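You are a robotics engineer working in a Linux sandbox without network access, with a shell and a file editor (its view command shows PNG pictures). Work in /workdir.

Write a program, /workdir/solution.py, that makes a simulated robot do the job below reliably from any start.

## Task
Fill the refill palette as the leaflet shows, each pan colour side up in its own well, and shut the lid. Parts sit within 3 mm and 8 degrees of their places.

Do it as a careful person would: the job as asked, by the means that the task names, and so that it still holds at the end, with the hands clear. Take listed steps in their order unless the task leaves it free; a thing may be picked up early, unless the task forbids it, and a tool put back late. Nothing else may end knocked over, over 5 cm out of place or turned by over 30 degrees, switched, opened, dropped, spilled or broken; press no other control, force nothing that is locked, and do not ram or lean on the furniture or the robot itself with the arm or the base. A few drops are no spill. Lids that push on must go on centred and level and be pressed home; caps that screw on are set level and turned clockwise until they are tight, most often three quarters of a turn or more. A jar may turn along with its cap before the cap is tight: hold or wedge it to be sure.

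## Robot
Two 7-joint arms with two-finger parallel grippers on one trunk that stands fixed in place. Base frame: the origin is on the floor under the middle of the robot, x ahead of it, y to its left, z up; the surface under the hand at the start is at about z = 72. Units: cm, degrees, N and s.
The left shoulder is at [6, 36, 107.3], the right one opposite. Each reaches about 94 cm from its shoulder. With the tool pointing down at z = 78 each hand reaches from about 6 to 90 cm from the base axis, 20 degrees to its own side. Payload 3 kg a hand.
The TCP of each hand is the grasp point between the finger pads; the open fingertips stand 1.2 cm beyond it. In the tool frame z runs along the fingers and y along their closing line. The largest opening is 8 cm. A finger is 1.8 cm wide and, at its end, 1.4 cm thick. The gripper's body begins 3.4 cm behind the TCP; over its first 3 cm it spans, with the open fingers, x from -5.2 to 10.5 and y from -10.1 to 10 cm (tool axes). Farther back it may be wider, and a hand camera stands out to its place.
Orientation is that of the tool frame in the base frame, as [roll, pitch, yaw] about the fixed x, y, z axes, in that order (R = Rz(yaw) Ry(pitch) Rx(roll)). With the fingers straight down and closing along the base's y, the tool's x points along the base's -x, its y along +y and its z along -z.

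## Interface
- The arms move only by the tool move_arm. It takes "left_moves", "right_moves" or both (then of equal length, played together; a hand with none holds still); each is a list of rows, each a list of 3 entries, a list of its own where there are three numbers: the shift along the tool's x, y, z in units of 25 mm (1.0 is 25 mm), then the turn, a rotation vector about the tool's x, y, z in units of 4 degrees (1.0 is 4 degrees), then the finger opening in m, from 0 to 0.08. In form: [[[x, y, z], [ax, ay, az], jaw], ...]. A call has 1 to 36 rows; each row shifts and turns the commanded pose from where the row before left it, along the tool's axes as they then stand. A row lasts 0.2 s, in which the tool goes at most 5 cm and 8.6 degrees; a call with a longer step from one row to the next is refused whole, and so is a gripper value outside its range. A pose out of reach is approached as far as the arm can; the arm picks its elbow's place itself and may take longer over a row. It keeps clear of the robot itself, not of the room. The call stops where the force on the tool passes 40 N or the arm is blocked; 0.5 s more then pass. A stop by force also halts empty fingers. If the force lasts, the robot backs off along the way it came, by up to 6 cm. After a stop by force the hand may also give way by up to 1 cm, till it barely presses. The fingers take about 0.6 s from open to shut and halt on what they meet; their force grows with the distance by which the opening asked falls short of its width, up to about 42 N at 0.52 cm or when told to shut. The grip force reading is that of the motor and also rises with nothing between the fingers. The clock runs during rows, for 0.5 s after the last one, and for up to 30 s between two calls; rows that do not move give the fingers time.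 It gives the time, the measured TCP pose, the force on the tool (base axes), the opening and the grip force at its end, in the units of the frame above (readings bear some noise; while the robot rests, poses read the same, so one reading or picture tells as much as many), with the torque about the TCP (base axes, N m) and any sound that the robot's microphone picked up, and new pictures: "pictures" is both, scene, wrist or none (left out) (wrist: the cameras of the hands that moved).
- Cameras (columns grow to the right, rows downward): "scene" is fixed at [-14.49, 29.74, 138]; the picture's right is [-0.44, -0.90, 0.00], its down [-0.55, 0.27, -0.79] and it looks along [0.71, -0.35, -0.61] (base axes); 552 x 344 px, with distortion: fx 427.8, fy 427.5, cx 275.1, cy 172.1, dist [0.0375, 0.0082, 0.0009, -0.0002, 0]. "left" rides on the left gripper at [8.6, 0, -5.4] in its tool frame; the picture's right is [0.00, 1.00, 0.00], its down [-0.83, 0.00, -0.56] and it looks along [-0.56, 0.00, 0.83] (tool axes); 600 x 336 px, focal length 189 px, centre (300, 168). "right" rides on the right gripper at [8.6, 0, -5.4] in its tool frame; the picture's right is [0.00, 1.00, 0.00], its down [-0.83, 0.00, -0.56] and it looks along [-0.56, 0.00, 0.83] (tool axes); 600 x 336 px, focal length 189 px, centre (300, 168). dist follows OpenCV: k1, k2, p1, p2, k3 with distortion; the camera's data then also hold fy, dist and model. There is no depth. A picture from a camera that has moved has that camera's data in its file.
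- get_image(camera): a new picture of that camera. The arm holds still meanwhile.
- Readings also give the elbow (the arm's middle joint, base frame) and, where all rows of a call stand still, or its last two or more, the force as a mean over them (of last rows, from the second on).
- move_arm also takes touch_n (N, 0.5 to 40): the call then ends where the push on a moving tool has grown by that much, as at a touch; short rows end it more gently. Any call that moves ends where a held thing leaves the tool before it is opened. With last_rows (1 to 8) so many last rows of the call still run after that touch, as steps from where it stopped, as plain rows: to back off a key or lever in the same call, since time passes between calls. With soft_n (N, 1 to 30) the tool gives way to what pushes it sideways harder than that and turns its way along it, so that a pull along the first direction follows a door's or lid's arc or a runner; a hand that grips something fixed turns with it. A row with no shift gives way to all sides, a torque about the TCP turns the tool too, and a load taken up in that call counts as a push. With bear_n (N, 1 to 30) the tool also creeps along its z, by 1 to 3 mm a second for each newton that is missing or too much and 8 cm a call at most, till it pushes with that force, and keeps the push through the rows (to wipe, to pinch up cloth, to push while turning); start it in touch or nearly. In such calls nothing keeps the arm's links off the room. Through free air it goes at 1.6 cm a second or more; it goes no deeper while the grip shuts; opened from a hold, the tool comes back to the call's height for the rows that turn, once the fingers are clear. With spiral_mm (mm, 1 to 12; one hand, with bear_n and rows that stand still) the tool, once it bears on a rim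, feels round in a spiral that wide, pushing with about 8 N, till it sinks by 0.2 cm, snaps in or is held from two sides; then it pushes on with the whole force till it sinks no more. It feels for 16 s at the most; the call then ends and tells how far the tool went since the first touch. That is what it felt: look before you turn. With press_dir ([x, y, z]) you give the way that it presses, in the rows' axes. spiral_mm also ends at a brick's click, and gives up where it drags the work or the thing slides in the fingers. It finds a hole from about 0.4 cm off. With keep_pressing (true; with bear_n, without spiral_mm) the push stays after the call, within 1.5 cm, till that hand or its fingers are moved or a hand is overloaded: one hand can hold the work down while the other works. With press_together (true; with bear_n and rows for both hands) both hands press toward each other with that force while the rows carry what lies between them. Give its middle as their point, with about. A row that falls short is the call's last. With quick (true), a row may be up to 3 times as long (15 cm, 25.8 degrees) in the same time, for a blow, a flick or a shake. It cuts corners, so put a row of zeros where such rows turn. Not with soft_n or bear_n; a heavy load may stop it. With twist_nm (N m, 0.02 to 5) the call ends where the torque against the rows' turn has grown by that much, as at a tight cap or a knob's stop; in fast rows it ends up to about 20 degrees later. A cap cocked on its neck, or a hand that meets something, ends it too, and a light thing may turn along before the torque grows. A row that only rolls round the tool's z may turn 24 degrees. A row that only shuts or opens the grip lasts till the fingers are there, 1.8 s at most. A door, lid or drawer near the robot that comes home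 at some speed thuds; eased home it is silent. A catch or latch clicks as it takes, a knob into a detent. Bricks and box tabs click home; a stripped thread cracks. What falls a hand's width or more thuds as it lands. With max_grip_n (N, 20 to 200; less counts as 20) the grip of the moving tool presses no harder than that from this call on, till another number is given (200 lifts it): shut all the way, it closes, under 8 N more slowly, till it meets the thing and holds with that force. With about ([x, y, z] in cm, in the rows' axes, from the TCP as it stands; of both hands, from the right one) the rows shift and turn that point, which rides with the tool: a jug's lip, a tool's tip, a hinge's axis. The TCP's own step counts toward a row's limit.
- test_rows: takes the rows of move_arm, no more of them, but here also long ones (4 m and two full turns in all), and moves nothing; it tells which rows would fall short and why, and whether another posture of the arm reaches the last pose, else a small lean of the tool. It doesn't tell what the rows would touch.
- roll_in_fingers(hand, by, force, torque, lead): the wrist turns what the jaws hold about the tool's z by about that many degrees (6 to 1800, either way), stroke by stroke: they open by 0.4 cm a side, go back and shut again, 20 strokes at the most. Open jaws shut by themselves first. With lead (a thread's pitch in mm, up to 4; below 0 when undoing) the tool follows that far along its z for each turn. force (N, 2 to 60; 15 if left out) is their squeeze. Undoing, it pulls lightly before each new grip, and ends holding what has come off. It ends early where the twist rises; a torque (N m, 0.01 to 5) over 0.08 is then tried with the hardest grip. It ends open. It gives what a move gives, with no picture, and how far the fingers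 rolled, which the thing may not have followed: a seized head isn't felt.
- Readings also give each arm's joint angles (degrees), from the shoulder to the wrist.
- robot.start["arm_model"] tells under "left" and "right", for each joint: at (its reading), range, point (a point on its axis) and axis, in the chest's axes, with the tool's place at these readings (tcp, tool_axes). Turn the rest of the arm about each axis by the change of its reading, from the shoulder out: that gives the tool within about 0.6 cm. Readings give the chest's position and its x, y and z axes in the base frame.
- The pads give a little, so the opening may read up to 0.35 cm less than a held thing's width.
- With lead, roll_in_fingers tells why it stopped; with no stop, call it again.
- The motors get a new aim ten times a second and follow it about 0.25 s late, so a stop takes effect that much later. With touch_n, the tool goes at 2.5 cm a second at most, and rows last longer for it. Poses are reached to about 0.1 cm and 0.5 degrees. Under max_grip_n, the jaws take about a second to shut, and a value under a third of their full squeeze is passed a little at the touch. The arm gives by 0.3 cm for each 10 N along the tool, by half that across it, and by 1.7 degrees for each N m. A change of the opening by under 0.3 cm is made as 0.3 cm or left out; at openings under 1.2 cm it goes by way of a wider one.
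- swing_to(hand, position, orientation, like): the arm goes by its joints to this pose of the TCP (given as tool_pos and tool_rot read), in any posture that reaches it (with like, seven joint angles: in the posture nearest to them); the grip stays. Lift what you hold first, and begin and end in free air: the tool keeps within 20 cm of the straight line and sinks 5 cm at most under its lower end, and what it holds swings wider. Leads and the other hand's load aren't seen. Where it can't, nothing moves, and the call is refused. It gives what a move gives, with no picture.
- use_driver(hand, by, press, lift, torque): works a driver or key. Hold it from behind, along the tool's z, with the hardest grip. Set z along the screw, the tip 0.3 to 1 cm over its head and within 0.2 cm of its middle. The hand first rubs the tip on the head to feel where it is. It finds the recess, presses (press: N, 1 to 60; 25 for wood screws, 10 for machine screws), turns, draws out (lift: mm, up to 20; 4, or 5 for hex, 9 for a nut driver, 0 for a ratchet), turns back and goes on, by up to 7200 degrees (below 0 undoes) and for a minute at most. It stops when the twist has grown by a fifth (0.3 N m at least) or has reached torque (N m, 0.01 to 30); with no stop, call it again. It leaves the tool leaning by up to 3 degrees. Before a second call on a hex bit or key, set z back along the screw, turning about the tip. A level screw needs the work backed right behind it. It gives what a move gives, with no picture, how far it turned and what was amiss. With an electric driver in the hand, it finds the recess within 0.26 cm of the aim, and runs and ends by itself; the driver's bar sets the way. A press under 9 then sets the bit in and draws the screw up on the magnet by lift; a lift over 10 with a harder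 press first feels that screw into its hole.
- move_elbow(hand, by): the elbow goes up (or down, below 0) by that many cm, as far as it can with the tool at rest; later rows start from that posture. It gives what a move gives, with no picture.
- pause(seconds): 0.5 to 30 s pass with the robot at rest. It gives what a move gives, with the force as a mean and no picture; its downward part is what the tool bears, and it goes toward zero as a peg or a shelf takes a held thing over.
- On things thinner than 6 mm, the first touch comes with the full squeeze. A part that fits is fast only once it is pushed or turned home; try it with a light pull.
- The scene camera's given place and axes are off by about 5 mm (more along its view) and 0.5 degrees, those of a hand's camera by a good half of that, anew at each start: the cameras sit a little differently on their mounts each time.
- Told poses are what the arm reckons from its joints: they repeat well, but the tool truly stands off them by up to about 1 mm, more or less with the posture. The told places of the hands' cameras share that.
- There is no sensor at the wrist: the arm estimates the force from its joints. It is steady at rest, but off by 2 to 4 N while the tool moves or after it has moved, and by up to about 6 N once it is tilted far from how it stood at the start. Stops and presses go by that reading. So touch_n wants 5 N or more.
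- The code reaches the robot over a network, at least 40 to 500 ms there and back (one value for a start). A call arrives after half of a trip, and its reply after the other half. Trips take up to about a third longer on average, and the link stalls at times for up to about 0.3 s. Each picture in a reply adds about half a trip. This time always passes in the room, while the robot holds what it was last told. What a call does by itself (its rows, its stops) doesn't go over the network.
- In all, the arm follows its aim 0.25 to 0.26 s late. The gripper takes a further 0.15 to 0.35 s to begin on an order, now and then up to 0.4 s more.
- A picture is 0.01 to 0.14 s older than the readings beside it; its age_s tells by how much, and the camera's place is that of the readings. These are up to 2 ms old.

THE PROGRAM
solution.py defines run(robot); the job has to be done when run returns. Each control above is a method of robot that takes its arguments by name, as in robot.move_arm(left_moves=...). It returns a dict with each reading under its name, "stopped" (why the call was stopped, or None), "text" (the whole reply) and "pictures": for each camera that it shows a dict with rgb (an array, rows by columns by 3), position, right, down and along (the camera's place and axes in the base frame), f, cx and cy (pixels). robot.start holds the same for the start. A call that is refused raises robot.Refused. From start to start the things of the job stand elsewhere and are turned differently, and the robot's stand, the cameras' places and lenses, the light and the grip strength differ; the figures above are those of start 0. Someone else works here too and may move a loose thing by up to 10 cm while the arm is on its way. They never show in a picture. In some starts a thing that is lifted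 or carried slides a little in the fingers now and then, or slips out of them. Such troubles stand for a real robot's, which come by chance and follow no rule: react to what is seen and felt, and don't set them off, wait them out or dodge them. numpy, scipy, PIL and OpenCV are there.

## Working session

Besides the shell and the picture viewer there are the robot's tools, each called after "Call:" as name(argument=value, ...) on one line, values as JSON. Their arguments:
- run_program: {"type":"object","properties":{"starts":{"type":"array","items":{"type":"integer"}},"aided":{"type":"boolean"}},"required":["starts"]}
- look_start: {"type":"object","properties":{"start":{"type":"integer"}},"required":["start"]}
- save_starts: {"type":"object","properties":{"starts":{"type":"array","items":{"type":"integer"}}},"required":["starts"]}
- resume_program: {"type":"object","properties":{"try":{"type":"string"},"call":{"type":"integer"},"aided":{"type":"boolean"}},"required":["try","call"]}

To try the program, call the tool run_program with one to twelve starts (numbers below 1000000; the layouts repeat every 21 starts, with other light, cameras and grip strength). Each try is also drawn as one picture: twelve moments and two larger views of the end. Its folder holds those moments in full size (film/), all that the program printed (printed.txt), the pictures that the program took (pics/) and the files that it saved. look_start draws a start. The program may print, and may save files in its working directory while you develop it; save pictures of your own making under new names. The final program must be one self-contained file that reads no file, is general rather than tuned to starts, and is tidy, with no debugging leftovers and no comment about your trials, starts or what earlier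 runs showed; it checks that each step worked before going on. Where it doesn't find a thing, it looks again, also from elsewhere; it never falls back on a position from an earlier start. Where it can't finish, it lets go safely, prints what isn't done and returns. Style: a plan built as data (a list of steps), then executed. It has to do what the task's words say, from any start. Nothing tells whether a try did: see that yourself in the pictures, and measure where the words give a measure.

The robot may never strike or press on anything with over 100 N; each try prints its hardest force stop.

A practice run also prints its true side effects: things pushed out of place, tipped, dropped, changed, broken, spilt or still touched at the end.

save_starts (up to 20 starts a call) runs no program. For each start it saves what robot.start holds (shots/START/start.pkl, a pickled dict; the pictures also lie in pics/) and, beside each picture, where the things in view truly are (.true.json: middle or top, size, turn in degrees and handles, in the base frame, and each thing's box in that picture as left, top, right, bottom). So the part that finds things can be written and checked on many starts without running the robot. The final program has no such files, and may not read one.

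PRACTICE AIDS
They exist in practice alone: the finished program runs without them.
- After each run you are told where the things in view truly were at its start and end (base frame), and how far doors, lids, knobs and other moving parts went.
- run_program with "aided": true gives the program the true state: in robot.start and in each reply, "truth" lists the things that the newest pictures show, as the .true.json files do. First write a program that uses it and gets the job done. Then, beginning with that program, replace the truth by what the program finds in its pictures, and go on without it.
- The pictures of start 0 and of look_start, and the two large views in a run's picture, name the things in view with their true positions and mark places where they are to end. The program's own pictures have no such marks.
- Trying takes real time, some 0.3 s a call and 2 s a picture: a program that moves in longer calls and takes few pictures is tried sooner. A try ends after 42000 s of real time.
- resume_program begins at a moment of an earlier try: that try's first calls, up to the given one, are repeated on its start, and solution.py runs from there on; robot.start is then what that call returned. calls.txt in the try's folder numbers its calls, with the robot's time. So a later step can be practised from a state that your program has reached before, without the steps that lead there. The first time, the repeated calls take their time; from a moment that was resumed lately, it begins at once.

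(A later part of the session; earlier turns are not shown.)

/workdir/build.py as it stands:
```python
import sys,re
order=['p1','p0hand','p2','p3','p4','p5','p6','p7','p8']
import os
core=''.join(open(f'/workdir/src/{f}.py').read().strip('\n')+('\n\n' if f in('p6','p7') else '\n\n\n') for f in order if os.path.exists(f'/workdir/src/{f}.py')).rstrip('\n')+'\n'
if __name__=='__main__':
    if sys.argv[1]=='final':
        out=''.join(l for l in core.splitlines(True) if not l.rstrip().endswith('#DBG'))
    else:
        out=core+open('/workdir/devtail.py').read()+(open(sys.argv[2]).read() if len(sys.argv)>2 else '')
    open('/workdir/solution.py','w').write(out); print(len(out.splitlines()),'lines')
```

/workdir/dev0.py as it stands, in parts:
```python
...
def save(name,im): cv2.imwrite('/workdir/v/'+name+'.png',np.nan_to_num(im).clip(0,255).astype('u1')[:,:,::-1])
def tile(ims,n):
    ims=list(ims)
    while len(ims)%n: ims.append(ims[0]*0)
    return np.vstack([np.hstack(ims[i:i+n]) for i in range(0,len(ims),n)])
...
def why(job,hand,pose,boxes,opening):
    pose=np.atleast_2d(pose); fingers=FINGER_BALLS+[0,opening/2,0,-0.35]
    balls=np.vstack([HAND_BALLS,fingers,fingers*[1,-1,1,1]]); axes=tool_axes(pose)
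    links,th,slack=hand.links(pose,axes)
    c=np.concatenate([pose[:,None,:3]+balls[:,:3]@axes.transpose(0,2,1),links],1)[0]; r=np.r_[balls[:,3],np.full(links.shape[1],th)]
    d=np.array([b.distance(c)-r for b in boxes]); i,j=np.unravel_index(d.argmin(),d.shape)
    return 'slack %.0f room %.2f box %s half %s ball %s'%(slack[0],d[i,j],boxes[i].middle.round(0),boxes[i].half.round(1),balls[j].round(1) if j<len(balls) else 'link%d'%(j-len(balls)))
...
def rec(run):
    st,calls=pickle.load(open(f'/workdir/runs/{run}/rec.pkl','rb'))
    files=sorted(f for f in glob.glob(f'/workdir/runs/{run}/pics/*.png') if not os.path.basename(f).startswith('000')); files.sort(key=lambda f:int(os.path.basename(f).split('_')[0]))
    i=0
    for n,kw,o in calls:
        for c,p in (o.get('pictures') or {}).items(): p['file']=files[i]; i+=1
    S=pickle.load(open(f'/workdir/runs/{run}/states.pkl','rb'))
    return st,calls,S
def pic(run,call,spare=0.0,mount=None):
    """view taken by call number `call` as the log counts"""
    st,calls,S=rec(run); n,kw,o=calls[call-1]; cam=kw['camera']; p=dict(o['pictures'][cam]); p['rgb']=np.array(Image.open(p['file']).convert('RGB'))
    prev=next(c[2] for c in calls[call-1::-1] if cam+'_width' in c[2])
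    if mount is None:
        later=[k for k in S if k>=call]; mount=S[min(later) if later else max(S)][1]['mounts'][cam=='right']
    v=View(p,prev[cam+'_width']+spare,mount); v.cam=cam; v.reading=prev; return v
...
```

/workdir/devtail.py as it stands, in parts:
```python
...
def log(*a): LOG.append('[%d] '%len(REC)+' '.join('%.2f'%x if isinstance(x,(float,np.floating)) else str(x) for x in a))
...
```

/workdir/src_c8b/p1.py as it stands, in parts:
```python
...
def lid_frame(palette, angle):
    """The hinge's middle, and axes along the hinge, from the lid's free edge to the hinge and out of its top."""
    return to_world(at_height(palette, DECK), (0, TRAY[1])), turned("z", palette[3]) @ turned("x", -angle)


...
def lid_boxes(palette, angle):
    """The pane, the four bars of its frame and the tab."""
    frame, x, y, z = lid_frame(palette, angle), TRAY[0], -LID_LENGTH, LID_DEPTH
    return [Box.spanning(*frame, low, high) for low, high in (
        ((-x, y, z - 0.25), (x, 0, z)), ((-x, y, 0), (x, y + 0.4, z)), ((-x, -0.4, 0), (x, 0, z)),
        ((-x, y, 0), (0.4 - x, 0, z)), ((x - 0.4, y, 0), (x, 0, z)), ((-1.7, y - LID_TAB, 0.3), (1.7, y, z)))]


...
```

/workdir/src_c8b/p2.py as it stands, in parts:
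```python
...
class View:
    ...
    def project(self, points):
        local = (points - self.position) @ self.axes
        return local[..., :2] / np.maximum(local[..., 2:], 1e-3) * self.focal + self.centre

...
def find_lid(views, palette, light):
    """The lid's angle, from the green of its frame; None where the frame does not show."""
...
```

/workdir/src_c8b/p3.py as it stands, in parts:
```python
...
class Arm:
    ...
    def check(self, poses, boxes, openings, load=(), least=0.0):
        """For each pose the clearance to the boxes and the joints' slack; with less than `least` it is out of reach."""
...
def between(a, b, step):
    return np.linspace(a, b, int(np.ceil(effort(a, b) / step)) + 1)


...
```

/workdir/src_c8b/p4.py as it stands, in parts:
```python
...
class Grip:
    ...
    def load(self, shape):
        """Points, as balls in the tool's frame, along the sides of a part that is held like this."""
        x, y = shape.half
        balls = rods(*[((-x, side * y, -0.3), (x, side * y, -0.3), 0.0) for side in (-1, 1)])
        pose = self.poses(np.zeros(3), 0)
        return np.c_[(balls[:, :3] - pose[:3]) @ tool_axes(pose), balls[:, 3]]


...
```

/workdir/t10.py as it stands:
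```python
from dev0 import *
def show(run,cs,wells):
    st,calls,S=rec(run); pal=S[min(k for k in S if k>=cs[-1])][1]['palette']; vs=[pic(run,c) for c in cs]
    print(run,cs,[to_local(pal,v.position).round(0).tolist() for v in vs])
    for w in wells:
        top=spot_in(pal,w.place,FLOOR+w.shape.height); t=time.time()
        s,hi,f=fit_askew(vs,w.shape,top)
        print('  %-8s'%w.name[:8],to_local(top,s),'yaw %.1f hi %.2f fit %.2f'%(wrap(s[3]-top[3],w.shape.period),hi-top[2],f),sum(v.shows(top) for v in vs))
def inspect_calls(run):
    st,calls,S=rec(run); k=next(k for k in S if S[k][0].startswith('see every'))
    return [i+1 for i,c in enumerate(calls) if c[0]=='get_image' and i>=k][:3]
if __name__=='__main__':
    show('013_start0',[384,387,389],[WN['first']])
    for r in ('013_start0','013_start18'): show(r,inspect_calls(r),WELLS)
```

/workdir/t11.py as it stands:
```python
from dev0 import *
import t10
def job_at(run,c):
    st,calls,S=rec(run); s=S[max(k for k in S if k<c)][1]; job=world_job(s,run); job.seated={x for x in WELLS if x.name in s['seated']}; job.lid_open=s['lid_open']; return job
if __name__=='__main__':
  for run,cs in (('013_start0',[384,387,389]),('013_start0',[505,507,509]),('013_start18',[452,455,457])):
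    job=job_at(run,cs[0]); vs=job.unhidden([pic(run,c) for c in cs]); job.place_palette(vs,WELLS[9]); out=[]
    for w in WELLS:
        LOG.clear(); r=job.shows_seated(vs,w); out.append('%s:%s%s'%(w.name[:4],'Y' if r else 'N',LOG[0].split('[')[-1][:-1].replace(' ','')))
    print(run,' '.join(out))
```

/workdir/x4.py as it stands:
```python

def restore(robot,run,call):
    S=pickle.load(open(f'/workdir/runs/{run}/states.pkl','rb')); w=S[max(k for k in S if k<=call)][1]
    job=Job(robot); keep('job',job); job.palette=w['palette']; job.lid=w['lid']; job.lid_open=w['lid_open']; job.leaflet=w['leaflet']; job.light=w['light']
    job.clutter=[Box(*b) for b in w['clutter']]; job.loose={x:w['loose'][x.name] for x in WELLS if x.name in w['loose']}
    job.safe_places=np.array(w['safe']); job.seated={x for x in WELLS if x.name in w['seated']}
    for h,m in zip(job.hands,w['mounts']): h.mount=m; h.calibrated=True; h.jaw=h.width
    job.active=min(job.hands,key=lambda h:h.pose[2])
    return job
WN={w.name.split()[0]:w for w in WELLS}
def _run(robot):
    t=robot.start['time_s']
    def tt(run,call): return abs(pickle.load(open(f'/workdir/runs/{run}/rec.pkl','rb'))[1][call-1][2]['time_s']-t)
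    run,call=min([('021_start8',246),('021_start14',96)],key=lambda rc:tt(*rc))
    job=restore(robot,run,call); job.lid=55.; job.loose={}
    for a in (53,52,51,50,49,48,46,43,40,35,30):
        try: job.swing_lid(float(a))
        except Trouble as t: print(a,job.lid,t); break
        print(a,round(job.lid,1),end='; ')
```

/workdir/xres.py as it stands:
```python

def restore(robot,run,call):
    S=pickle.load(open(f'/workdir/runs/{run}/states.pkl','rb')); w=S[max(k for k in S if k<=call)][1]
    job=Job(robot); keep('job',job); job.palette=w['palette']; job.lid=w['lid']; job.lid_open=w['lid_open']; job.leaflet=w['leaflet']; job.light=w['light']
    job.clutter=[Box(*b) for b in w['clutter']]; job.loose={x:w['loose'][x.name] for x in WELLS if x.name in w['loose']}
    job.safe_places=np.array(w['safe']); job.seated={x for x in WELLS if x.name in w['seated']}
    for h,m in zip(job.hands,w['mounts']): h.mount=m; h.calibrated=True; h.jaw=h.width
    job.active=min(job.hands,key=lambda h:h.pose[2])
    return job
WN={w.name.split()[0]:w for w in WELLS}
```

```bash
cd /workdir && sed -n 1,42p dev0.py; cat > t35.py <<'EOF'
from t11 import *
for run in ('026_start24','025_start15','021_start13','026_start28','026_start22'):
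    st,calls,S=rec(run); L=open(f'runs/{run}/log.txt').read()
    a=[int(x) for x in re.findall(r'\[(\d+)\] lid now 5',L)]; b=[int(x) for x in re.findall(r'\[(\d+)\] PUSH 5',L)]
    for a,b in zip(a,b):
        job=job_at(run,a); out=[]
        for c in range(a,b):
            if calls[c-1][0]=='get_image':
                r=find_lid([pic(run,c)],job.palette,job.light); out.append('%d:%.0fs:%s'%(c,calls[c-1][2]['time_s'],r and round(r,1)))
        print(run,' '.join(out),'end',calls[b][2]['time_s'])
EOF
python t35.py
```

```text
import sys,pickle,time,os
from build import core
exec(compile(core+open('/workdir/devtail.py').read(),'core','exec'))
from vis0 import survey,load
np.set_printoptions(suppress=True,linewidth=200,precision=2)
TR=pickle.load(open('/workdir/v/truth.pkl','rb'))
def views_of(S,tags,mount=np.zeros(6)): return [View(S[t],S[t]['reading'][S[t]['cam']+'_width'],mount) for t in tags]
SV=['s0','s1','s2','s3','s4','s5']
def save(name,im): cv2.imwrite('/workdir/v/'+name+'.png',np.nan_to_num(im).clip(0,255).astype('u1')[:,:,::-1])
def tile(ims,n):
    ims=list(ims)
    while len(ims)%n: ims.append(ims[0]*0)
    return np.vstack([np.hstack(ims[i:i+n]) for i in range(0,len(ims),n)])
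def drawbox(im,v,b,col):
    c=b.corners(); p=v.project(c)
    for i in range(8):
        for j in (1,2,4):
            if not i&j and ((c[[i,i|j]]-v.position)@v.axes[:,2]>1).all(): cv2.line(im,tuple((p[i]*8).astype(int).tolist()),tuple((p[i|j]*8).astype(int).tolist()),col,1,cv2.LINE_AA,3)
import glob,json
from PIL import Image
def record(run):
    """start, calls with pictures restored"""
    st,calls=pickle.load(open(f'/workdir/runs/{run}/rec.pkl','rb'))
    files=sorted(f for f in glob.glob(f'/workdir/runs/{run}/pics/*.png') if not os.path.basename(f).startswith('000')); files.sort(key=lambda f:int(os.path.basename(f).split('_')[0]))
    i=0
    for n,kw,o in calls:
        for c,p in (o.get('pictures') or {}).items():
            p['rgb']=np.array(Image.open(files[i]).convert('RGB')); p['file']=files[i]; i+=1
    return st,calls
class Replay:
    class Refused(Exception): pass
    def __init__(s,run): s.start,s.calls=record(run); s.i=0
    def __getattr__(s,n):
        def call(**kw):
            m,k,o=s.calls[s.i]; assert m==n,(s.i,m,n); s.i+=1; return o
        return call
def fk(model,q):
    P=np.array(model['point'],float); A=np.array(model['axis'],float); tcp=np.array(model['tcp'],float)
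    for i in range(7):
        R=Rotation.from_rotvec(A[i]*(q[i]-model['at'][i]),degrees=True).as_matrix()
        P[i+1:]=(P[i+1:]-P[i])@R.T+P[i]; A[i+1:]=A[i+1:]@R.T; tcp=R@(tcp-P[i])+P[i]
    return P,A,tcpTraceback (most recent call last):
  File "/workdir/t35.py", line 9, in <module>
    r=find_lid([pic(run,c)],job.palette,job.light); out.append('%d:%.0fs:%s'%(c,calls[c-1][2]['time_s'],r and round(r,1)))
                                                                                ~~~~~~~~~~~~~^^^^^^^^^^
KeyError: 'time_s'
```

```bash
cd /workdir && sed -i "s/calls\[c-1\]\[2\]\['time_s'\]/calls[c-2][2].get('time_s',0)/" t35.py && python t35.py
```

```text
026_start24 126:254s:54.9 129:262s:None 132:266s:134.0 135:269s:None end 280.1
026_start24 160:334s:55.5 163:352s:None 181:412s:None 203:461s:None end 500.1
026_start24  end 599.1
025_start15 97:187s:55.1 100:194s:None 115:232s:None 133:275s:54.6 149:310s:None end 334.4
021_start13 97:196s:55.3 105:216s:None 122:261s:133.9 138:314s:55.9 end 343.4
026_start28 62:144s:55.0 65:152s:None 77:174s:None 88:205s:None 99:231s:None 111:260s:None 127:295s:None end 321.1
026_start22 117:263s:55.0 122:278s:None 143:335s:None 157:384s:106.6 end 406.7
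```

```bash
cd /workdir && W=230 ./lg 026_start24 160 226 "way|PUSH|STAGE"; W=150 ./lg 026_start24 222 228 "play"; ls runs/026_start24/film; python - <<'EOF'
from dev0 import *
save('a',tile([pic('026_start24',c).rgb for c in (163,181,203)]+[cv2.resize(np.array(Image.open(sorted(glob.glob('runs/026_start24/film/*'))[6]).convert('RGB')),(600,336))],2))
EOF
```

```text
[160] STAGE green pan left G10,0 0 [73.75 2.3 73.62 0. 10.] [48. -14. 73.62 0. 10.] 18.58
[161] way [[73.8, 2.3, 77.3, 0.0, 10.0]] ends [5. 3.5]
[167] way [[58.0, -21.5, 76.3, -15.0, 9.9], [52.0, -21.5, 76.3, 0.0, 9.9], [49.0, -20.0, 76.3, 0.0, 9.9], [48.0, -14.0, 76.3, 0.0, 10.0]] ends [4.66 2.69]
[172] STAGE black pan right G0,0 0 [71.2 -8.65 73.48 150. 0.] [46. 8. 73.48 170. 0.] 18.30
[172] way [[34.0, 35.0, 114.0, 12.6, 9.7], [34.0, 35.0, 114.0, 180.0, 0.0]] ends [2.6 5.]
[178] way [[71.2, -8.6, 77.2, 150.0, 0.0]] ends [2.69 3.36]
[185] way [[67.0, -14.0, 76.2, 165.0, 0.0], [58.0, -20.0, 76.2, 165.0, 0.0], [55.0, -21.5, 76.2, 165.0, 0.0], [49.0, -20.0, 76.2, 180.0, 0.0], [43.0, -14.0, 76.2, 180.0, 0.0], [46.0, 8.0, 76.2, 170.0, 0.0]] ends [3.46 2.77]
[191] STAGE red pan left G42,0 45 [89.83 12.05 73.77 -17.12 42.] [40. -8. 73.77 2.88 42.] 37.50
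[191] way [[34.0, -35.0, 114.0, 180.0, 0.0]] ends [3.71 2.7]
[194] way [[89.8, 12.0, 77.5, -17.1, 42.0]] ends [5. 2.91]
[210] way [[82.0, -3.5, 76.5, 15.0, 41.8], [74.5, -11.0, 76.5, 30.0, 41.8], [70.0, -15.5, 76.5, 30.0, 41.8], [64.0, -20.0, 76.5, 30.0, 41.8], [59.5, -18.5, 76.5, 30.0, 41.8], [40.0, -8.0, 76.5, 2.9, 42.0]] ends [1.5 3.83]
[221] PUSH 55.31 111.80 left 2.75 [52.68 5.21 86.21 -19.51 0.] [68.1 -0.26 86.83 -19.51 0.]
[222] way [[52.7, 5.2, 89.9, -19.5, 0.0]] ends [3.83 3.3]
[223] play left 10 [52.6 5.3 89.86 -19.3 0.3] err [-0.08 0.09 -0.05 0.21 0.3] 0.00 [1.9, 0.6, 2.1] t 502.70 sw 7.49 ey 30.21 twist 8.37 
[224] play left 4 [52.67 5.13 86.25 -19.2 -0.2] err [-0.01 -0.08 0.04 0.32 -0.2] 0.00 [-0.2, 0.7, 2.1] t 504.80 sw 8.88 ey 29.71 twist 10.50 
[225] play left 21 [68. -0.3 86.87 -19.7 0.2] err [-0.1 -0.04 0.04 -0.18 0.2] 0.00 [1.8, -0.1, 1.9] t 512.10 sw 14.71 ey 26.38 twist 9.87 
[226] play left 2 [67.12 0.04 86.9 -19.7 0.3] err [0.06 0.01 0.03 0. 0.1] 0.00 [1.4, 1.1, 1.6] t 513.10 sw 14.40 ey 26.71 twist 10.13 
[227] play left 5 [67.09 0.06 91.61 -19.7 0.3] err [-0.03 0.02 0.01 0. 0.] 0.00 [1.5, 1.4, 0.3] t 514.80 sw 14.25 ey 27.19 twist 9.44 
00_0s.png
01_51s.png
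02_98s.png
03_126s.png
04_189s.png
05_273s.png
06_392s.png
07_544s.png
08_748s.png
09_874s.png
10_1021s.png
11_1154s.png
```

View /workdir/runs/026_start24/film.png

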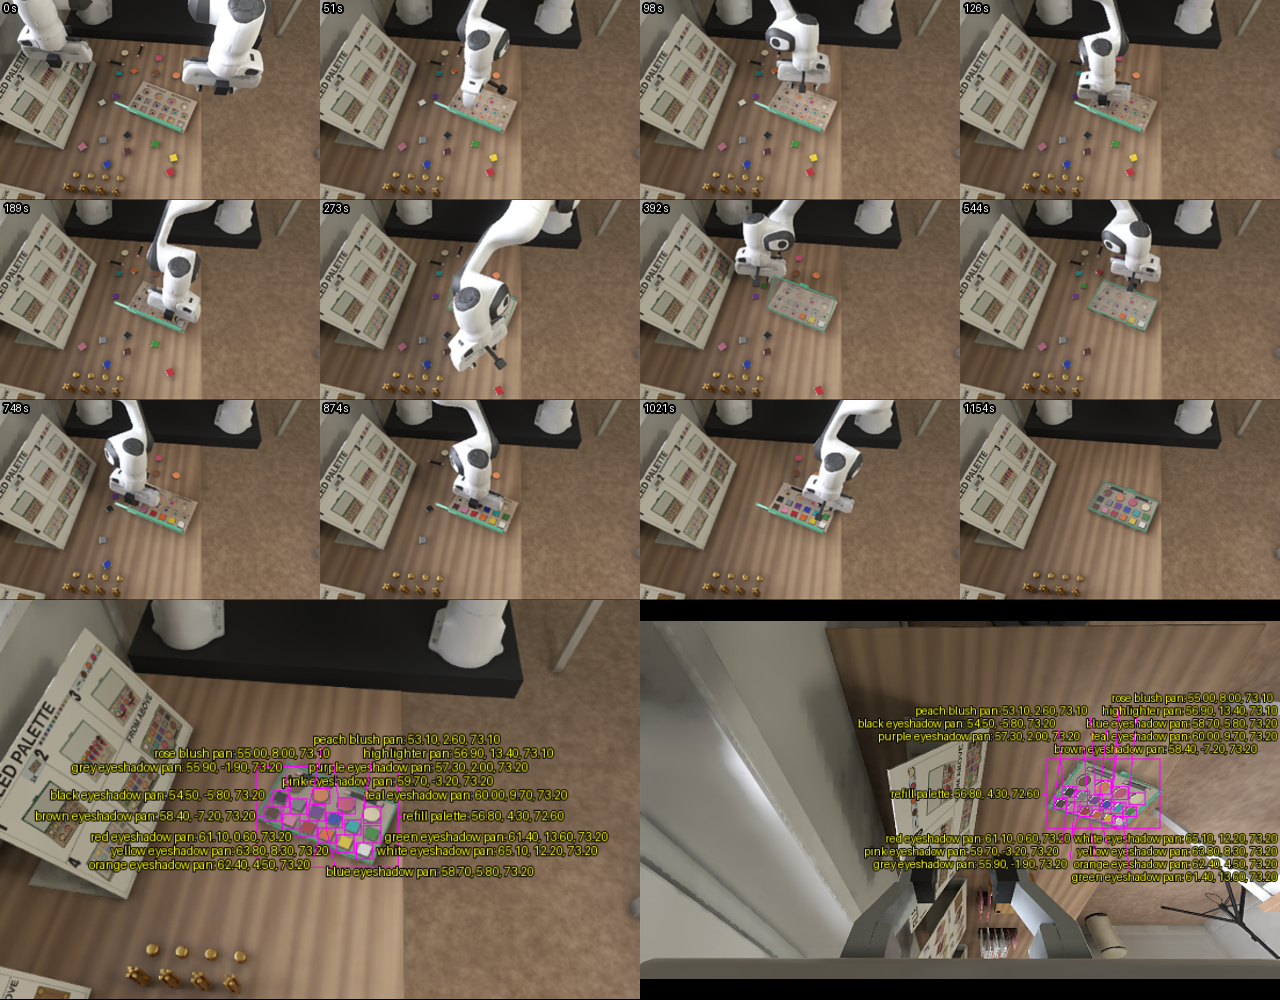

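```bash
cd /workdir && sed -n 58,100p dev0.py; W=200 ./lg 026_start24 160 174 "play|elbow"; cat > t36.py <<'EOF'
from t11 import *
run='026_start24'; job=job_at(run,161); job.lid=55.3; h=job.hands[0]
P=np.array([[73.75,2.3,77.3,0,10],[73.75,2.3,73.6,-6.4,10],[73.75,2.3,76.3,-6.4,10],[58.0,-21.5,76.3,-15.0,9.9],[52.0,-21.5,76.3,0.0,9.9],[49.0,-20.0,76.3,0.0,9.9],[48.0,-14.0,76.3,0.0,10.0],[48,-14,73.6,0,10],[48,-14,77.3,0,10],[34,35,114,12.6,9.7]])
for a,b in zip(P,P[1:]):
    f=between(a,b,.5); r=h.check(f,lid_boxes(job.palette,job.lid),3.)[0]; k=r.argmin(); print(f[k],r[k].round(2),why(job,h,f[k],lid_boxes(job.palette,job.lid),3.))
EOF
python t36.py
```

```text
    box(lid_box(job.palette,job.lid),(0,160,0))
    for w,s in job.loose.items():
        h=cv2.convexHull((px(job.part_box(w,s).corners())*8).astype(np.int32)); cv2.fillConvexPoly(im,h,w.colour,cv2.LINE_AA,3); box(job.part_box(w,s),(0,0,0))
    for a in job.hands: cv2.circle(im,tuple(px(a.shoulder).astype(int).tolist()),80*k,(200,200,0),1)
    return im
def why(job,hand,pose,boxes,opening):
    pose=np.atleast_2d(pose); fingers=FINGER_BALLS+[0,opening/2,0,-0.35]
    balls=np.vstack([HAND_BALLS,fingers,fingers*[1,-1,1,1]]); axes=tool_axes(pose)
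    links,th,slack=hand.links(pose,axes)
    c=np.concatenate([pose[:,None,:3]+balls[:,:3]@axes.transpose(0,2,1),links],1)[0]; r=np.r_[balls[:,3],np.full(links.shape[1],th)]
    d=np.array([b.distance(c)-r for b in boxes]); i,j=np.unravel_index(d.argmin(),d.shape)
    return 'slack %.0f room %.2f box %s half %s ball %s'%(slack[0],d[i,j],boxes[i].middle.round(0),boxes[i].half.round(1),balls[j].round(1) if j<len(balls) else 'link%d'%(j-len(balls)))
WN={w.name.split()[0]:w for w in WELLS}
import re,functools
@functools.lru_cache(4)
def rec(run):
    st,calls=pickle.load(open(f'/workdir/runs/{run}/rec.pkl','rb'))
    files=sorted(f for f in glob.glob(f'/workdir/runs/{run}/pics/*.png') if not os.path.basename(f).startswith('000')); files.sort(key=lambda f:int(os.path.basename(f).split('_')[0]))
    i=0
    for n,kw,o in calls:
        for c,p in (o.get('pictures') or {}).items(): p['file']=files[i]; i+=1
    S=pickle.load(open(f'/workdir/runs/{run}/states.pkl','rb'))
    return st,calls,S
def pic(run,call,spare=0.0,mount=None):
    """view taken by call number `call` as the log counts"""
    st,calls,S=rec(run); n,kw,o=calls[call-1]; cam=kw['camera']; p=dict(o['pictures'][cam]); p['rgb']=np.array(Image.open(p['file']).convert('RGB'))
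    prev=next(c[2] for c in calls[call-1::-1] if cam+'_width' in c[2])
    if mount is None:
        later=[k for k in S if k>=call]; mount=S[min(later) if later else max(S)][1]['mounts'][cam=='right']
    v=View(p,prev[cam+'_width']+spare,mount); v.cam=cam; v.reading=prev; return v
def rect(v,spot,half=2.4,step=0.02,mask=False):
    w=copy.copy(v)
    if not mask: w.shown=np.ones_like(v.shown)
    return np.nan_to_num(w.colours(to_world(np.asarray(spot,float),grid(np.broadcast_to(half,2),step)))).clip(0,255)[::-1].copy()
def mark(im,half,circ=False,step=0.02,col=(0,255,0)):
    for p in outline(half,circ)[0][::2]: cv2.circle(im,(int(round(im.shape[1]//2+p[0]/step)),int(round(im.shape[0]//2-p[1]/step))),1,col,-1)
    return im
def fits(run):
    out=[]
    for l in open(f'/workdir/runs/{run}/log.txt'):
        m=re.match(r'\[(\d+)\] fit (\w+) \[(.*?)\] \[(.*?)\] (\S+) (\S+) (\S+)',l)
        if m: out.append((int(m[1]),{'square':SQUARE,'round':ROUND,'stick':STICK}[m[2]],np.array(m[3].split(),float),float(m[6]),float(m[7])))
    return out
[162] play left 13 [73.72 2.4 77.3 -0.02 9.8] err [-0.03 0.1 -0.02 -0.02 -0.2] 3.67 [0.7, 1.4, 0.2] t 352.40 sw 8.93 ey 24.61 twist 8.86 
[164] play left 4 [73.78 2.39 74.61 -6.26 10.1] err [0.02 0. -0.01 0.09 0.1] 3.67 [-0.2, 1.8, 2.2] t 354.00 sw 10.22 ey 24.79 twist 10.04 
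[165] play left 4 [73.78 2.39 73.65 -6.25 10.1] err [0.02 0. 0.03 0.11 0.1] 3.67 [0.5, -0.2, 1.4] t 355.40 sw 10.11 ey 24.70 twist 10.09 
[167] play left 3 [73.75 2.39 76.31 -6.27 9.9] err [-0.01 0. -0.01 0.09 -0.1] 2.54 [1.3, 0.7, 2.4] t 358.90 sw 10.81 ey 25.21 twist 10.40 
[168] play left 24 [47.91 -13.95 76.23 -0.15 9.9] err [-0.09 0.05 -0.09 -0.15 -0.1] 2.54 [0.8, -0.4, 1.7] t 368.60 sw 4.78 ey 16.21 twist 11.42 
[169] play left 2 [48.05 -13.98 74.59 -0.13 9.9] err [0.05 0.02 -0.03 -0.13 -0.1] 2.54 [-0.7, 1.3, 1.4] t 369.80 sw 4.71 ey 15.68 twist 11.90 
[170] play left 8 [48.03 -13.97 73.63 -0.13 10.] err [0.03 0.03 0.21 -0.13 0.] 2.54 [-0.7, 0.5, 1.2] stopped in row 8 (left hand): the force on the tool changed by as much as was asked; the commanded 
[172] play left 4 [47.96 -13.94 77.54 -0.13 10.4] err [-0.04 0.01 0.01 0.01 0.5] 3.64 [0.5, 1.8, 0.1] t 375.00 sw 4.95 ey 16.60 twist 11.37 
[172] elbow [5. -11.7 -7.8 -3.9 0. 3.9 7.8 11.7] [17 11 12 14 15 17 18 25] [2.72 4.09 3.47 2.84 2.22 2.55 3.15 3.72] 7 [-9.13 1.42 9.6 -1.01 -11.16 3.06 6.69]
[174] play left 25 [33.88 35.02 113.9 54.61 7.1] err [-0.12 0.02 -0.1 0.14 -0.15] 3.64 [0.9, 1.0, 1.6] t 398.00 sw -11.20 ey 33.40 twist -6.42 
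[174] elbow [-11.2 -11.7 -7.8 -3.9 -0. 3.9 7.8 11.7] [1 1 3 5 7 10 13 15] [3.35 3.39 3.06 2.73 2.41 2.09 1.77 1.47] 7 [20.78 0.32 -15.42 -0.36 -13.76 1.65 14.23]
[73.75  2.3  73.6  -6.4  10.  ] 2.24 slack 33 room 2.24 box [56.  4. 86.] half [12.8  0.2  0.4] ball link20
[73.75  2.3  73.6  -6.4  10.  ] 2.24 slack 33 room 2.24 box [56.  4. 86.] half [12.8  0.2  0.4] ball link20
[ 63.42 -13.31  76.3  -12.04   9.93] 1.97 slack 36 room 1.97 box [56. -9. 80.] half [0.2 7.6 0.4] ball [-4.6 -1.2 -4.8  0.6]
[ 56.33 -21.5   76.3  -10.83   9.9 ] 1.51 slack 39 room 1.51 box [56. -9. 80.] half [0.2 7.6 0.4] ball [-1.2 -9.3 -4.3  1. ]
[ 49.86 -20.43  76.3    0.     9.9 ] 2.69 slack 34 room 2.69 box [56.  4. 86.] half [12.8  0.2  0.4] ball [ 1.2 -9.3 -8.6  1. ]
[ 48.62 -17.69  76.3    0.     9.94] 1.94 slack 30 room 1.94 box [56.  4. 86.] half [12.8  0.2  0.4] ball [ 1.2 -9.3 -8.6  1. ]
[ 48.  -14.   73.6   0.   10. ] 2.44 slack 24 room 2.44 box [56. -9. 80.] half [0.2 7.6 0.4] ball [ 9.4 -0.4 -6.3  1.9]
[ 48.  -14.   73.6   0.   10. ] 2.44 slack 24 room 2.44 box [56. -9. 80.] half [0.2 7.6 0.4] ball [ 9.4 -0.4 -6.3  1.9]
[46.82 -9.89 80.38  1.06  9.97] 1.31 slack 25 room 1.31 box [56. -9. 80.] half [0.2 7.6 0.4] ball [ 5.6  0.  -6.8  1.3]
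```

View /workdir/v/a.png

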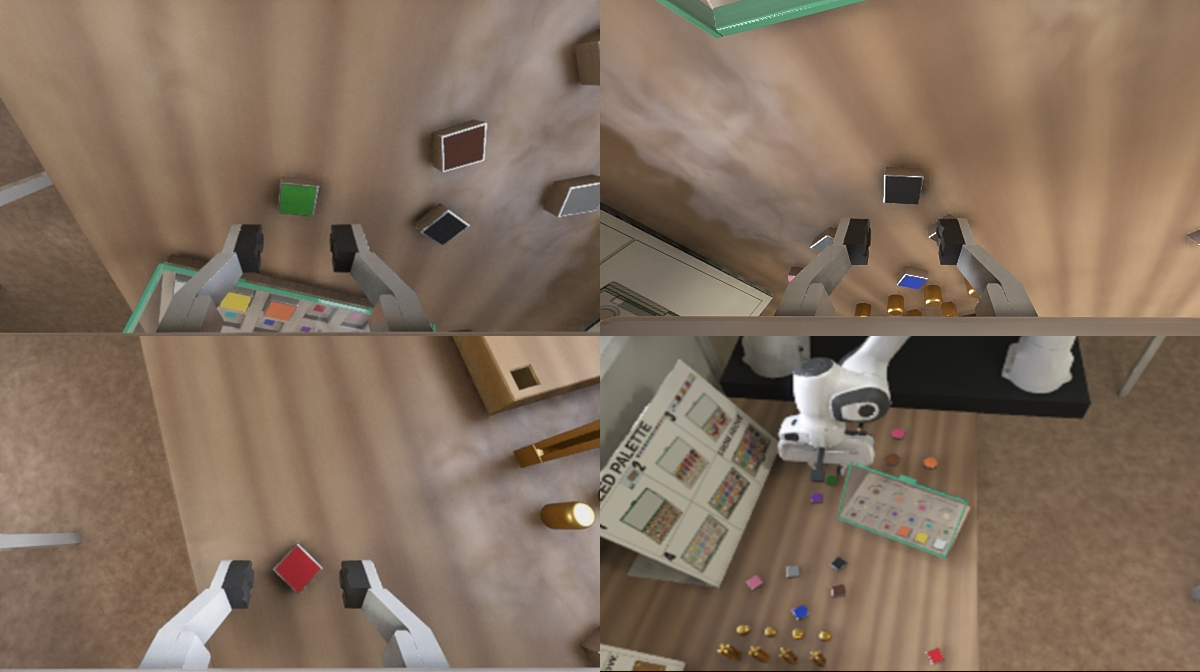

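```bash
cd /workdir && cat > t37.py <<'EOF'
from t11 import *
run='026_start24'; job=job_at(run,161); v=pic(run,163); im=v.rgb.astype('u1').copy()
for a,col in ((55.3,(255,0,0)),(3.3,(0,0,255))):
    o,ax=lid_frame(job.palette,a)
    for x in (-12.8,12.8):
        for p in v.project(o+np.array([(x,-y,.9) for y in np.arange(0,15,1.)])@ax.T): cv2.circle(im,tuple(p.round().astype(int).tolist()),1,col,-1)
save('a',cv2.resize(im[230:,90:510],None,fx=2.5,fy=2.5))
EOF
python t37.py
```

```text
(no output)
```

View /workdir/v/a.png

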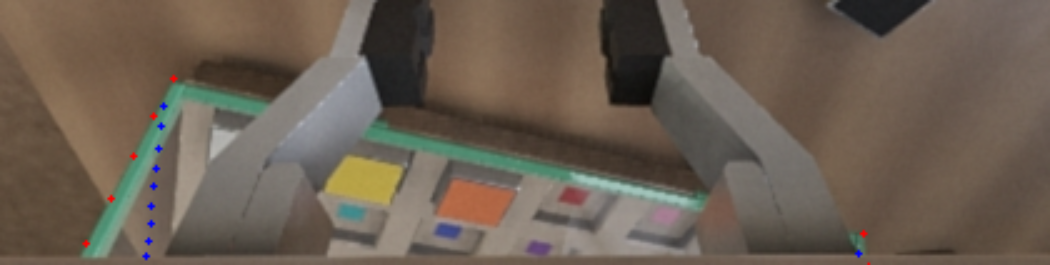

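```bash
cd /workdir && cat xres.py - > x4.py <<'EOF'
def _run(robot):
    run='026_start24'; job=restore(robot,run,163); job.lid=55.3; h=job.hands[0]; ims=[]
    R=pickle.load(open(f'/workdir/runs/{run}/rec.pkl','rb'))[1]
    def snap(tag):
        o=robot.pause(seconds=1.5); im=robot.get_image(camera='scene')['pictures']['scene']['rgb'].astype('u1').copy(); cv2.putText(im,tag,(5,20),0,.6,(255,255,0),2); ims.append(im); log(tag,o['left_tool_pos'],o['left_joint angles'],o['left_wrist_force'])
        im=robot.get_image(camera='left')['pictures']['left']['rgb'].astype('u1').copy(); cv2.putText(im,tag,(5,20),0,.8,(255,255,0),2); ims[-1]=cv2.resize(im,(300,168),interpolation=cv2.INTER_AREA)
    for c in range(164,174):
        n,kw,o=R[c-1]
        if c==168:
            for k in range(0,24,3): robot.move_arm(left_moves=kw['left_moves'][k:k+3]); snap('168.%d'%k)
        else:
            getattr(robot,n)(**kw); snap(str(c))
    while len(ims)%4: ims.append(ims[0]*0)
    cv2.imwrite('all.png',np.vstack([np.hstack(ims[i:i+4]) for i in range(0,len(ims),4)])[:,:,::-1])
EOF
python build.py dev x4.py
```

```text
2109 lines
```

Call:
resume_program(try="026_start24", call=163)

```text
start 24: the program ran to its end; ended at 417 s after 68 calls; force stops 0; side effects: none; picture: runs/027_start24/film.png
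truly, at the start (base frame, cm): refill palette middle [56.3, 3.7, 72.6], turned -110.0 degrees; white eyeshadow pan middle [57.3, -21.5, 72.5], turned -50.0 degrees; yellow eyeshadow pan middle [78.5, 9.6, 72.5], turned 108.0 degrees; orange eyeshadow pan middle [39.4, -10.4, 72.5], turned -136.0 degrees; red eyeshadow pan middle [83.8, 8.6, 72.5], turned 34.0 degrees; pink eyeshadow pan middle [77.1, -24.9, 72.5], turned -136.0 degrees; brown eyeshadow pan middle [77.5, -7.9, 72.5], turned -71.0 degrees; green eyeshadow pan middle [73.8, 2.4, 72.5], turned -7.0 degrees; teal eyeshadow pan middle [41.5, -17.1, 72.5], turned -176.0 degrees; blue eyeshadow pan middle [82.9, -14.4, 72.5], turned -51.0 degrees; purple eyeshadow pan middle [53.8, -16.5, 72.5], turned -172.0 degrees; grey eyeshadow pan middle [73.8, -17.7, 72.5], turned -77.0 degrees; black eyeshadow pan middle [71.1, -8.8, 72.5], turned -34.0 degrees; highlighter pan middle [29.0, -16.4, 72.5], turned -15.0 degrees; rose blush pan middle [30.8, 0.1, 72.5], turned 22.0 degrees; peach blush pan middle [40.4, 8.8, 72.5], turned -54.0 degrees
truly, at the end (base frame, cm): refill palette middle [56.4, 3.9, 72.6], turned -110.0 degrees; white eyeshadow pan middle [64.7, 11.8, 73.2], turned 160.0 degrees; yellow eyeshadow pan middle [63.4, 7.9, 73.2], turned -110.0 degrees; orange eyeshadow pan middle [61.9, 4.0, 73.2], turned -110.0 degrees; red eyeshadow pan middle [89.8, 12.0, 72.5], turned 29.0 degrees; pink eyeshadow pan middle [77.1, -24.9, 72.5], turned -136.0 degrees; brown eyeshadow pan middle [77.5, -7.9, 72.5], turned -71.0 degrees; green eyeshadow pan middle [48.0, -14.0, 72.5], turned 0.0 degrees; teal eyeshadow pan middle [41.5, -17.1, 72.5], turned -176.0 degrees; blue eyeshadow pan middle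 [82.9, -14.4, 72.5], turned -51.0 degrees; purple eyeshadow pan middle [53.8, -16.5, 72.5], turned -172.0 degrees; grey eyeshadow pan middle [73.8, -17.7, 72.5], turned -77.0 degrees; black eyeshadow pan middle [71.1, -8.8, 72.5], turned -34.0 degrees; highlighter pan middle [29.0, -16.4, 72.5], turned -15.0 degrees; rose blush pan middle [30.8, 0.1, 72.5], turned 22.0 degrees; peach blush pan middle [40.4, 8.8, 72.5], turned -54.0 degrees
truly, parts that move: refill palette lid turns from 0 (shut) to 112 (open) degrees: 55.6 at the start, 55.6 to 55.6 on the way, 55.6 at the end
68 calls; slips 0 troubles 0 []
```

View /workdir/runs/027_start24/all.png

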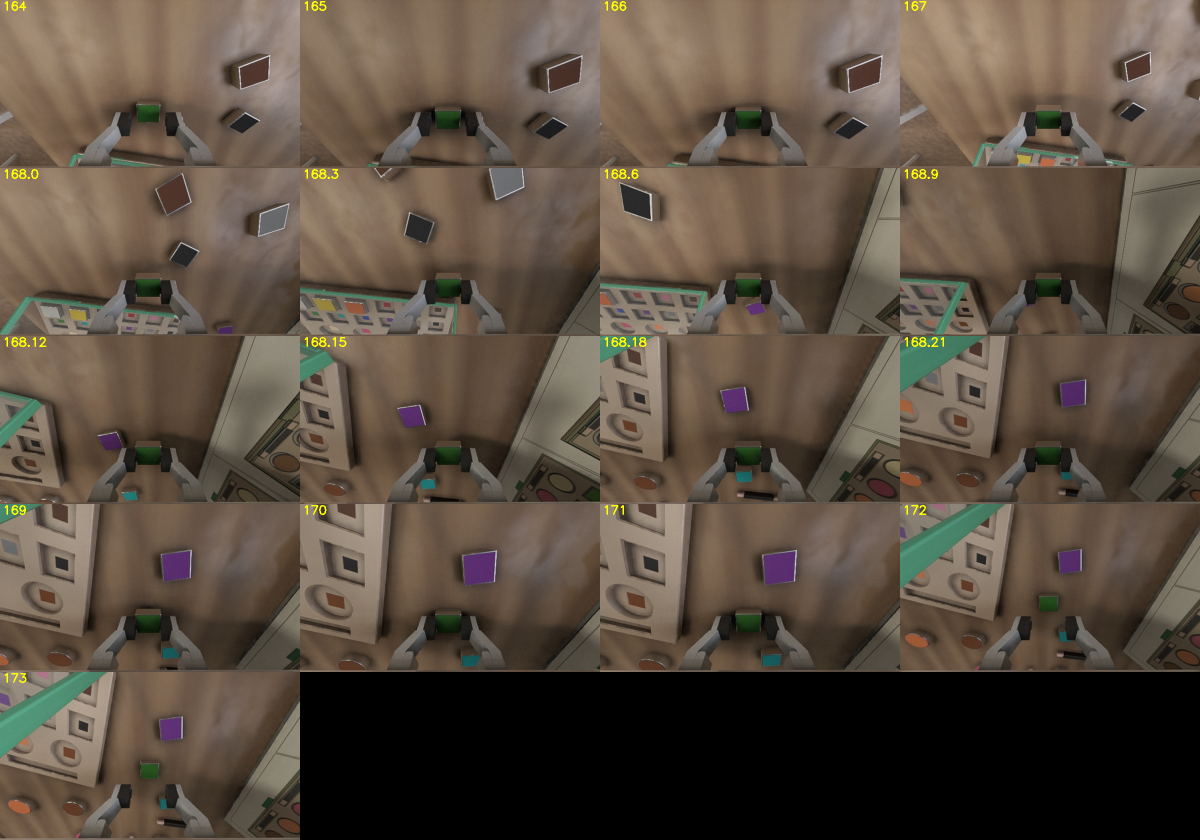

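```bash
cd /workdir && cat xres.py - > x4.py <<'EOF'
def _run(robot):
    run='026_start24'
    R=pickle.load(open(f'/workdir/runs/{run}/rec.pkl','rb'))[1]
    for c in range(164,169):
        n,kw,o=R[c-1]; getattr(robot,n)(**kw)
    robot.pause(seconds=1.5)
EOF
python build.py dev x4.py; python - <<'EOF'
import pickle,numpy as np
R=pickle.load(open('/workdir/runs/026_start24/rec.pkl','rb'))[1]
print([(np.round(np.array(r[0])*2.5,1).tolist()[:2],round(r[1][2]*4,1)) for r in R[167][1]['left_moves']])
EOF
```

```text
2101 lines
[([-1.2, 2.3], 0.9), ([-1.2, 2.4], 0.8), ([-1.1, 2.4], 0.8), ([-1.1, 2.4], 0.8), ([-1.1, 2.4], 0.8), ([-1.0, 2.4], 0.8), ([-0.9, 2.3], 0.8), ([-0.9, 2.3], 0.8), ([-0.9, 2.4], 0.8), ([-0.9, 2.5], 0.8), ([-0.9, 2.5], 0.8), ([0.0, 0.0], 0.0), ([-1.4, 0.4], -3.6), ([-1.4, 0.3], -3.6), ([-1.4, 0.2], -3.6), ([-1.6, 0.1], -4.0), ([0.0, 0.0], 0.0), ([-1.5, -0.8], 0.0), ([-1.5, -0.8], 0.0), ([0.0, 0.0], 0.0), ([-0.3, -2.0], 0.0), ([-0.3, -2.0], 0.0), ([-0.3, -2.0], 0.0), ([0.0, 0.0], 0.0)]
```

Call:
resume_program(try="026_start24", call=163)

```text
start 24: the program ran to its end; ended at 366 s after 6 calls; force stops 0; side effects: rp green is still touched; picture: runs/028_start24/film.png
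truly, at the start (base frame, cm): refill palette middle [56.3, 3.7, 72.6], turned -110.0 degrees; white eyeshadow pan middle [57.3, -21.5, 72.5], turned -50.0 degrees; yellow eyeshadow pan middle [78.5, 9.6, 72.5], turned 108.0 degrees; orange eyeshadow pan middle [39.4, -10.4, 72.5], turned -136.0 degrees; red eyeshadow pan middle [83.8, 8.6, 72.5], turned 34.0 degrees; pink eyeshadow pan middle [77.1, -24.9, 72.5], turned -136.0 degrees; brown eyeshadow pan middle [77.5, -7.9, 72.5], turned -71.0 degrees; green eyeshadow pan middle [73.8, 2.4, 72.5], turned -7.0 degrees; teal eyeshadow pan middle [41.5, -17.1, 72.5], turned -176.0 degrees; blue eyeshadow pan middle [82.9, -14.4, 72.5], turned -51.0 degrees; purple eyeshadow pan middle [53.8, -16.5, 72.5], turned -172.0 degrees; grey eyeshadow pan middle [73.8, -17.7, 72.5], turned -77.0 degrees; black eyeshadow pan middle [71.1, -8.8, 72.5], turned -34.0 degrees; highlighter pan middle [29.0, -16.4, 72.5], turned -15.0 degrees; rose blush pan middle [30.8, 0.1, 72.5], turned 22.0 degrees; peach blush pan middle [40.4, 8.8, 72.5], turned -54.0 degrees
truly, at the end (base frame, cm): refill palette middle [56.4, 3.9, 72.6], turned -110.0 degrees; white eyeshadow pan middle [64.7, 11.8, 73.2], turned 160.0 degrees; yellow eyeshadow pan middle [63.4, 7.9, 73.2], turned -110.0 degrees; orange eyeshadow pan middle [61.9, 4.0, 73.2], turned -110.0 degrees; red eyeshadow pan middle [89.8, 12.0, 72.5], turned 29.0 degrees; pink eyeshadow pan middle [77.1, -24.9, 72.5], turned -136.0 degrees; brown eyeshadow pan middle [77.5, -7.9, 72.5], turned -71.0 degrees; green eyeshadow pan middle [47.9, -13.9, 75.1], turned -1.0 degrees; teal eyeshadow pan middle [41.5, -17.1, 72.5], turned -176.0 degrees; blue eyeshadow pan middle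 [82.9, -14.4, 72.5], turned -51.0 degrees; purple eyeshadow pan middle [53.8, -16.5, 72.5], turned -172.0 degrees; grey eyeshadow pan middle [73.8, -17.7, 72.5], turned -77.0 degrees; black eyeshadow pan middle [71.1, -8.8, 72.5], turned -34.0 degrees; highlighter pan middle [29.0, -16.4, 72.5], turned -15.0 degrees; rose blush pan middle [30.8, 0.1, 72.5], turned 22.0 degrees; peach blush pan middle [40.4, 8.8, 72.5], turned -54.0 degrees
6 calls; slips 0 troubles 0 []
```

```bash
cd /workdir && sed -n 170,177p runs/026_start24/calls.txt | cut -c1-200; grep -A2 "^\[172\] elbow" runs/026_start24/log.txt | tail -2 | cut -c1-200; python - <<'EOF'
from dev0 import *
f=lambda r,k: np.array(Image.open(sorted(glob.glob(f'runs/{r}/film/*'))[k]).convert('RGB'))
save('a',np.hstack([f('028_start24',-1),f('026_start24',6)]))
EOF
```

```text
170 372.2 s move_arm
171 373.6 s move_arm
172 375.0 s move_arm
173 392.3 s swing_to
174 398.0 s move_arm
175 399.5 s swing_to
176 403.1 s move_arm
177 404.4 s swing_to
[173] swung 1 [ 0.02  0.02  0.01 -0.08 -0.1 ] [-0.37  0.28  0.4  -0.19 -0.14  0.34 -0.09] None 392.30
[174] play left 25 [ 33.88  35.02 113.9   54.61   7.1 ] err [-0.12  0.02 -0.1   0.14 -0.15] 3.64 [0.9, 1.0, 1.6] None t 398.00 sw -11.20 ey 33.40 twist -6.42 
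```

View /workdir/v/a.png

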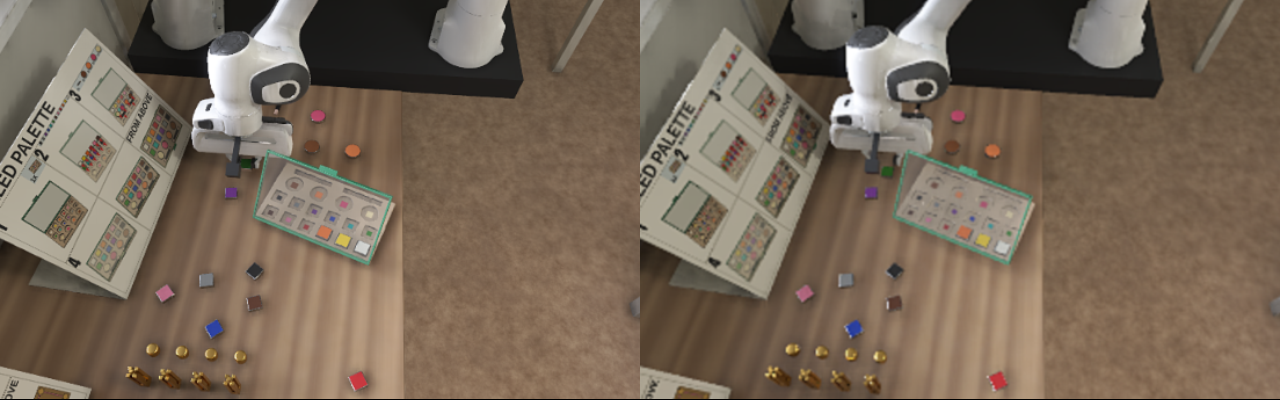

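```bash
cd /workdir && cat xres.py - > x4.py <<'EOF'
def _run(robot):
    run='026_start24'; ims=[]
    R=pickle.load(open(f'/workdir/runs/{run}/rec.pkl','rb'))[1]
    for c in range(164,174):
        n,kw,o=R[c-1]; getattr(robot,n)(**kw)
    rows=R[173][1]['left_moves']
    for k in range(12):
        o=robot.move_arm(left_moves=rows[k:k+1],pictures='both'); log(k,o['left_tool_pos'],o['left_tool_rot'],o['left_wrist_force'])
        ims.append(cv2.resize(o['pictures']['left']['rgb'].astype('u1'),(300,168),interpolation=cv2.INTER_AREA))
    cv2.imwrite('all.png',np.vstack([np.hstack(ims[i:i+4]) for i in range(0,len(ims),4)])[:,:,::-1])
EOF
python build.py dev x4.py
```

```text
2105 lines
```

Call:
resume_program(try="026_start24", call=163)

```text
start 24: the program ran to its end; ended at 383 s after 22 calls; force stops 0; side effects: none; picture: runs/029_start24/film.png
truly, at the start (base frame, cm): refill palette middle [56.3, 3.7, 72.6], turned -110.0 degrees; white eyeshadow pan middle [57.3, -21.5, 72.5], turned -50.0 degrees; yellow eyeshadow pan middle [78.5, 9.6, 72.5], turned 108.0 degrees; orange eyeshadow pan middle [39.4, -10.4, 72.5], turned -136.0 degrees; red eyeshadow pan middle [83.8, 8.6, 72.5], turned 34.0 degrees; pink eyeshadow pan middle [77.1, -24.9, 72.5], turned -136.0 degrees; brown eyeshadow pan middle [77.5, -7.9, 72.5], turned -71.0 degrees; green eyeshadow pan middle [73.8, 2.4, 72.5], turned -7.0 degrees; teal eyeshadow pan middle [41.5, -17.1, 72.5], turned -176.0 degrees; blue eyeshadow pan middle [82.9, -14.4, 72.5], turned -51.0 degrees; purple eyeshadow pan middle [53.8, -16.5, 72.5], turned -172.0 degrees; grey eyeshadow pan middle [73.8, -17.7, 72.5], turned -77.0 degrees; black eyeshadow pan middle [71.1, -8.8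, 72.5], turned -34.0 degrees; highlighter pan middle [29.0, -16.4, 72.5], turned -15.0 degrees; rose blush pan middle [30.8, 0.1, 72.5], turned 22.0 degrees; peach blush pan middle [40.4, 8.8, 72.5], turned -54.0 degrees
truly, at the end (base frame, cm): refill palette middle [56.4, 3.9, 72.6], turned -110.0 degrees; white eyeshadow pan middle [64.7, 11.8, 73.2], turned 160.0 degrees; yellow eyeshadow pan middle [63.4, 7.9, 73.2], turned -110.0 degrees; orange eyeshadow pan middle [61.9, 4.0, 73.2], turned -110.0 degrees; red eyeshadow pan middle [89.8, 12.0, 72.5], turned 29.0 degrees; pink eyeshadow pan middle [77.1, -24.9, 72.5], turned -136.0 degrees; brown eyeshadow pan middle [77.5, -7.9, 72.5], turned -71.0 degrees; green eyeshadow pan middle [48.0, -14.0, 72.5], turned 0.0 degrees; teal eyeshadow pan middle [41.5, -17.1, 72.5], turned -176.0 degrees; blue eyeshadow pan middle [82.9, -14.4, 72.5], turned -51.0 degrees; purple eyeshadow pan middle [53.8, -16.5, 72.5], turned -172.0 degrees; grey eyeshadow pan middle [73.8, -17.7, 72.5], turned -77.0 degrees; black eyeshadow pan middle [71.1, -8.8, 72.5], turned -34.0 degrees; highlighter pan middle [29.0, -16.4, 72.5], turned -15.0 degrees; rose blush pan middle [30.8, 0.1, 72.5], turned 22.0 degrees; peach blush pan middle [40.4, 8.8, 72.5], turned -54.0 degrees
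22 calls; slips 0 troubles 0 []
```

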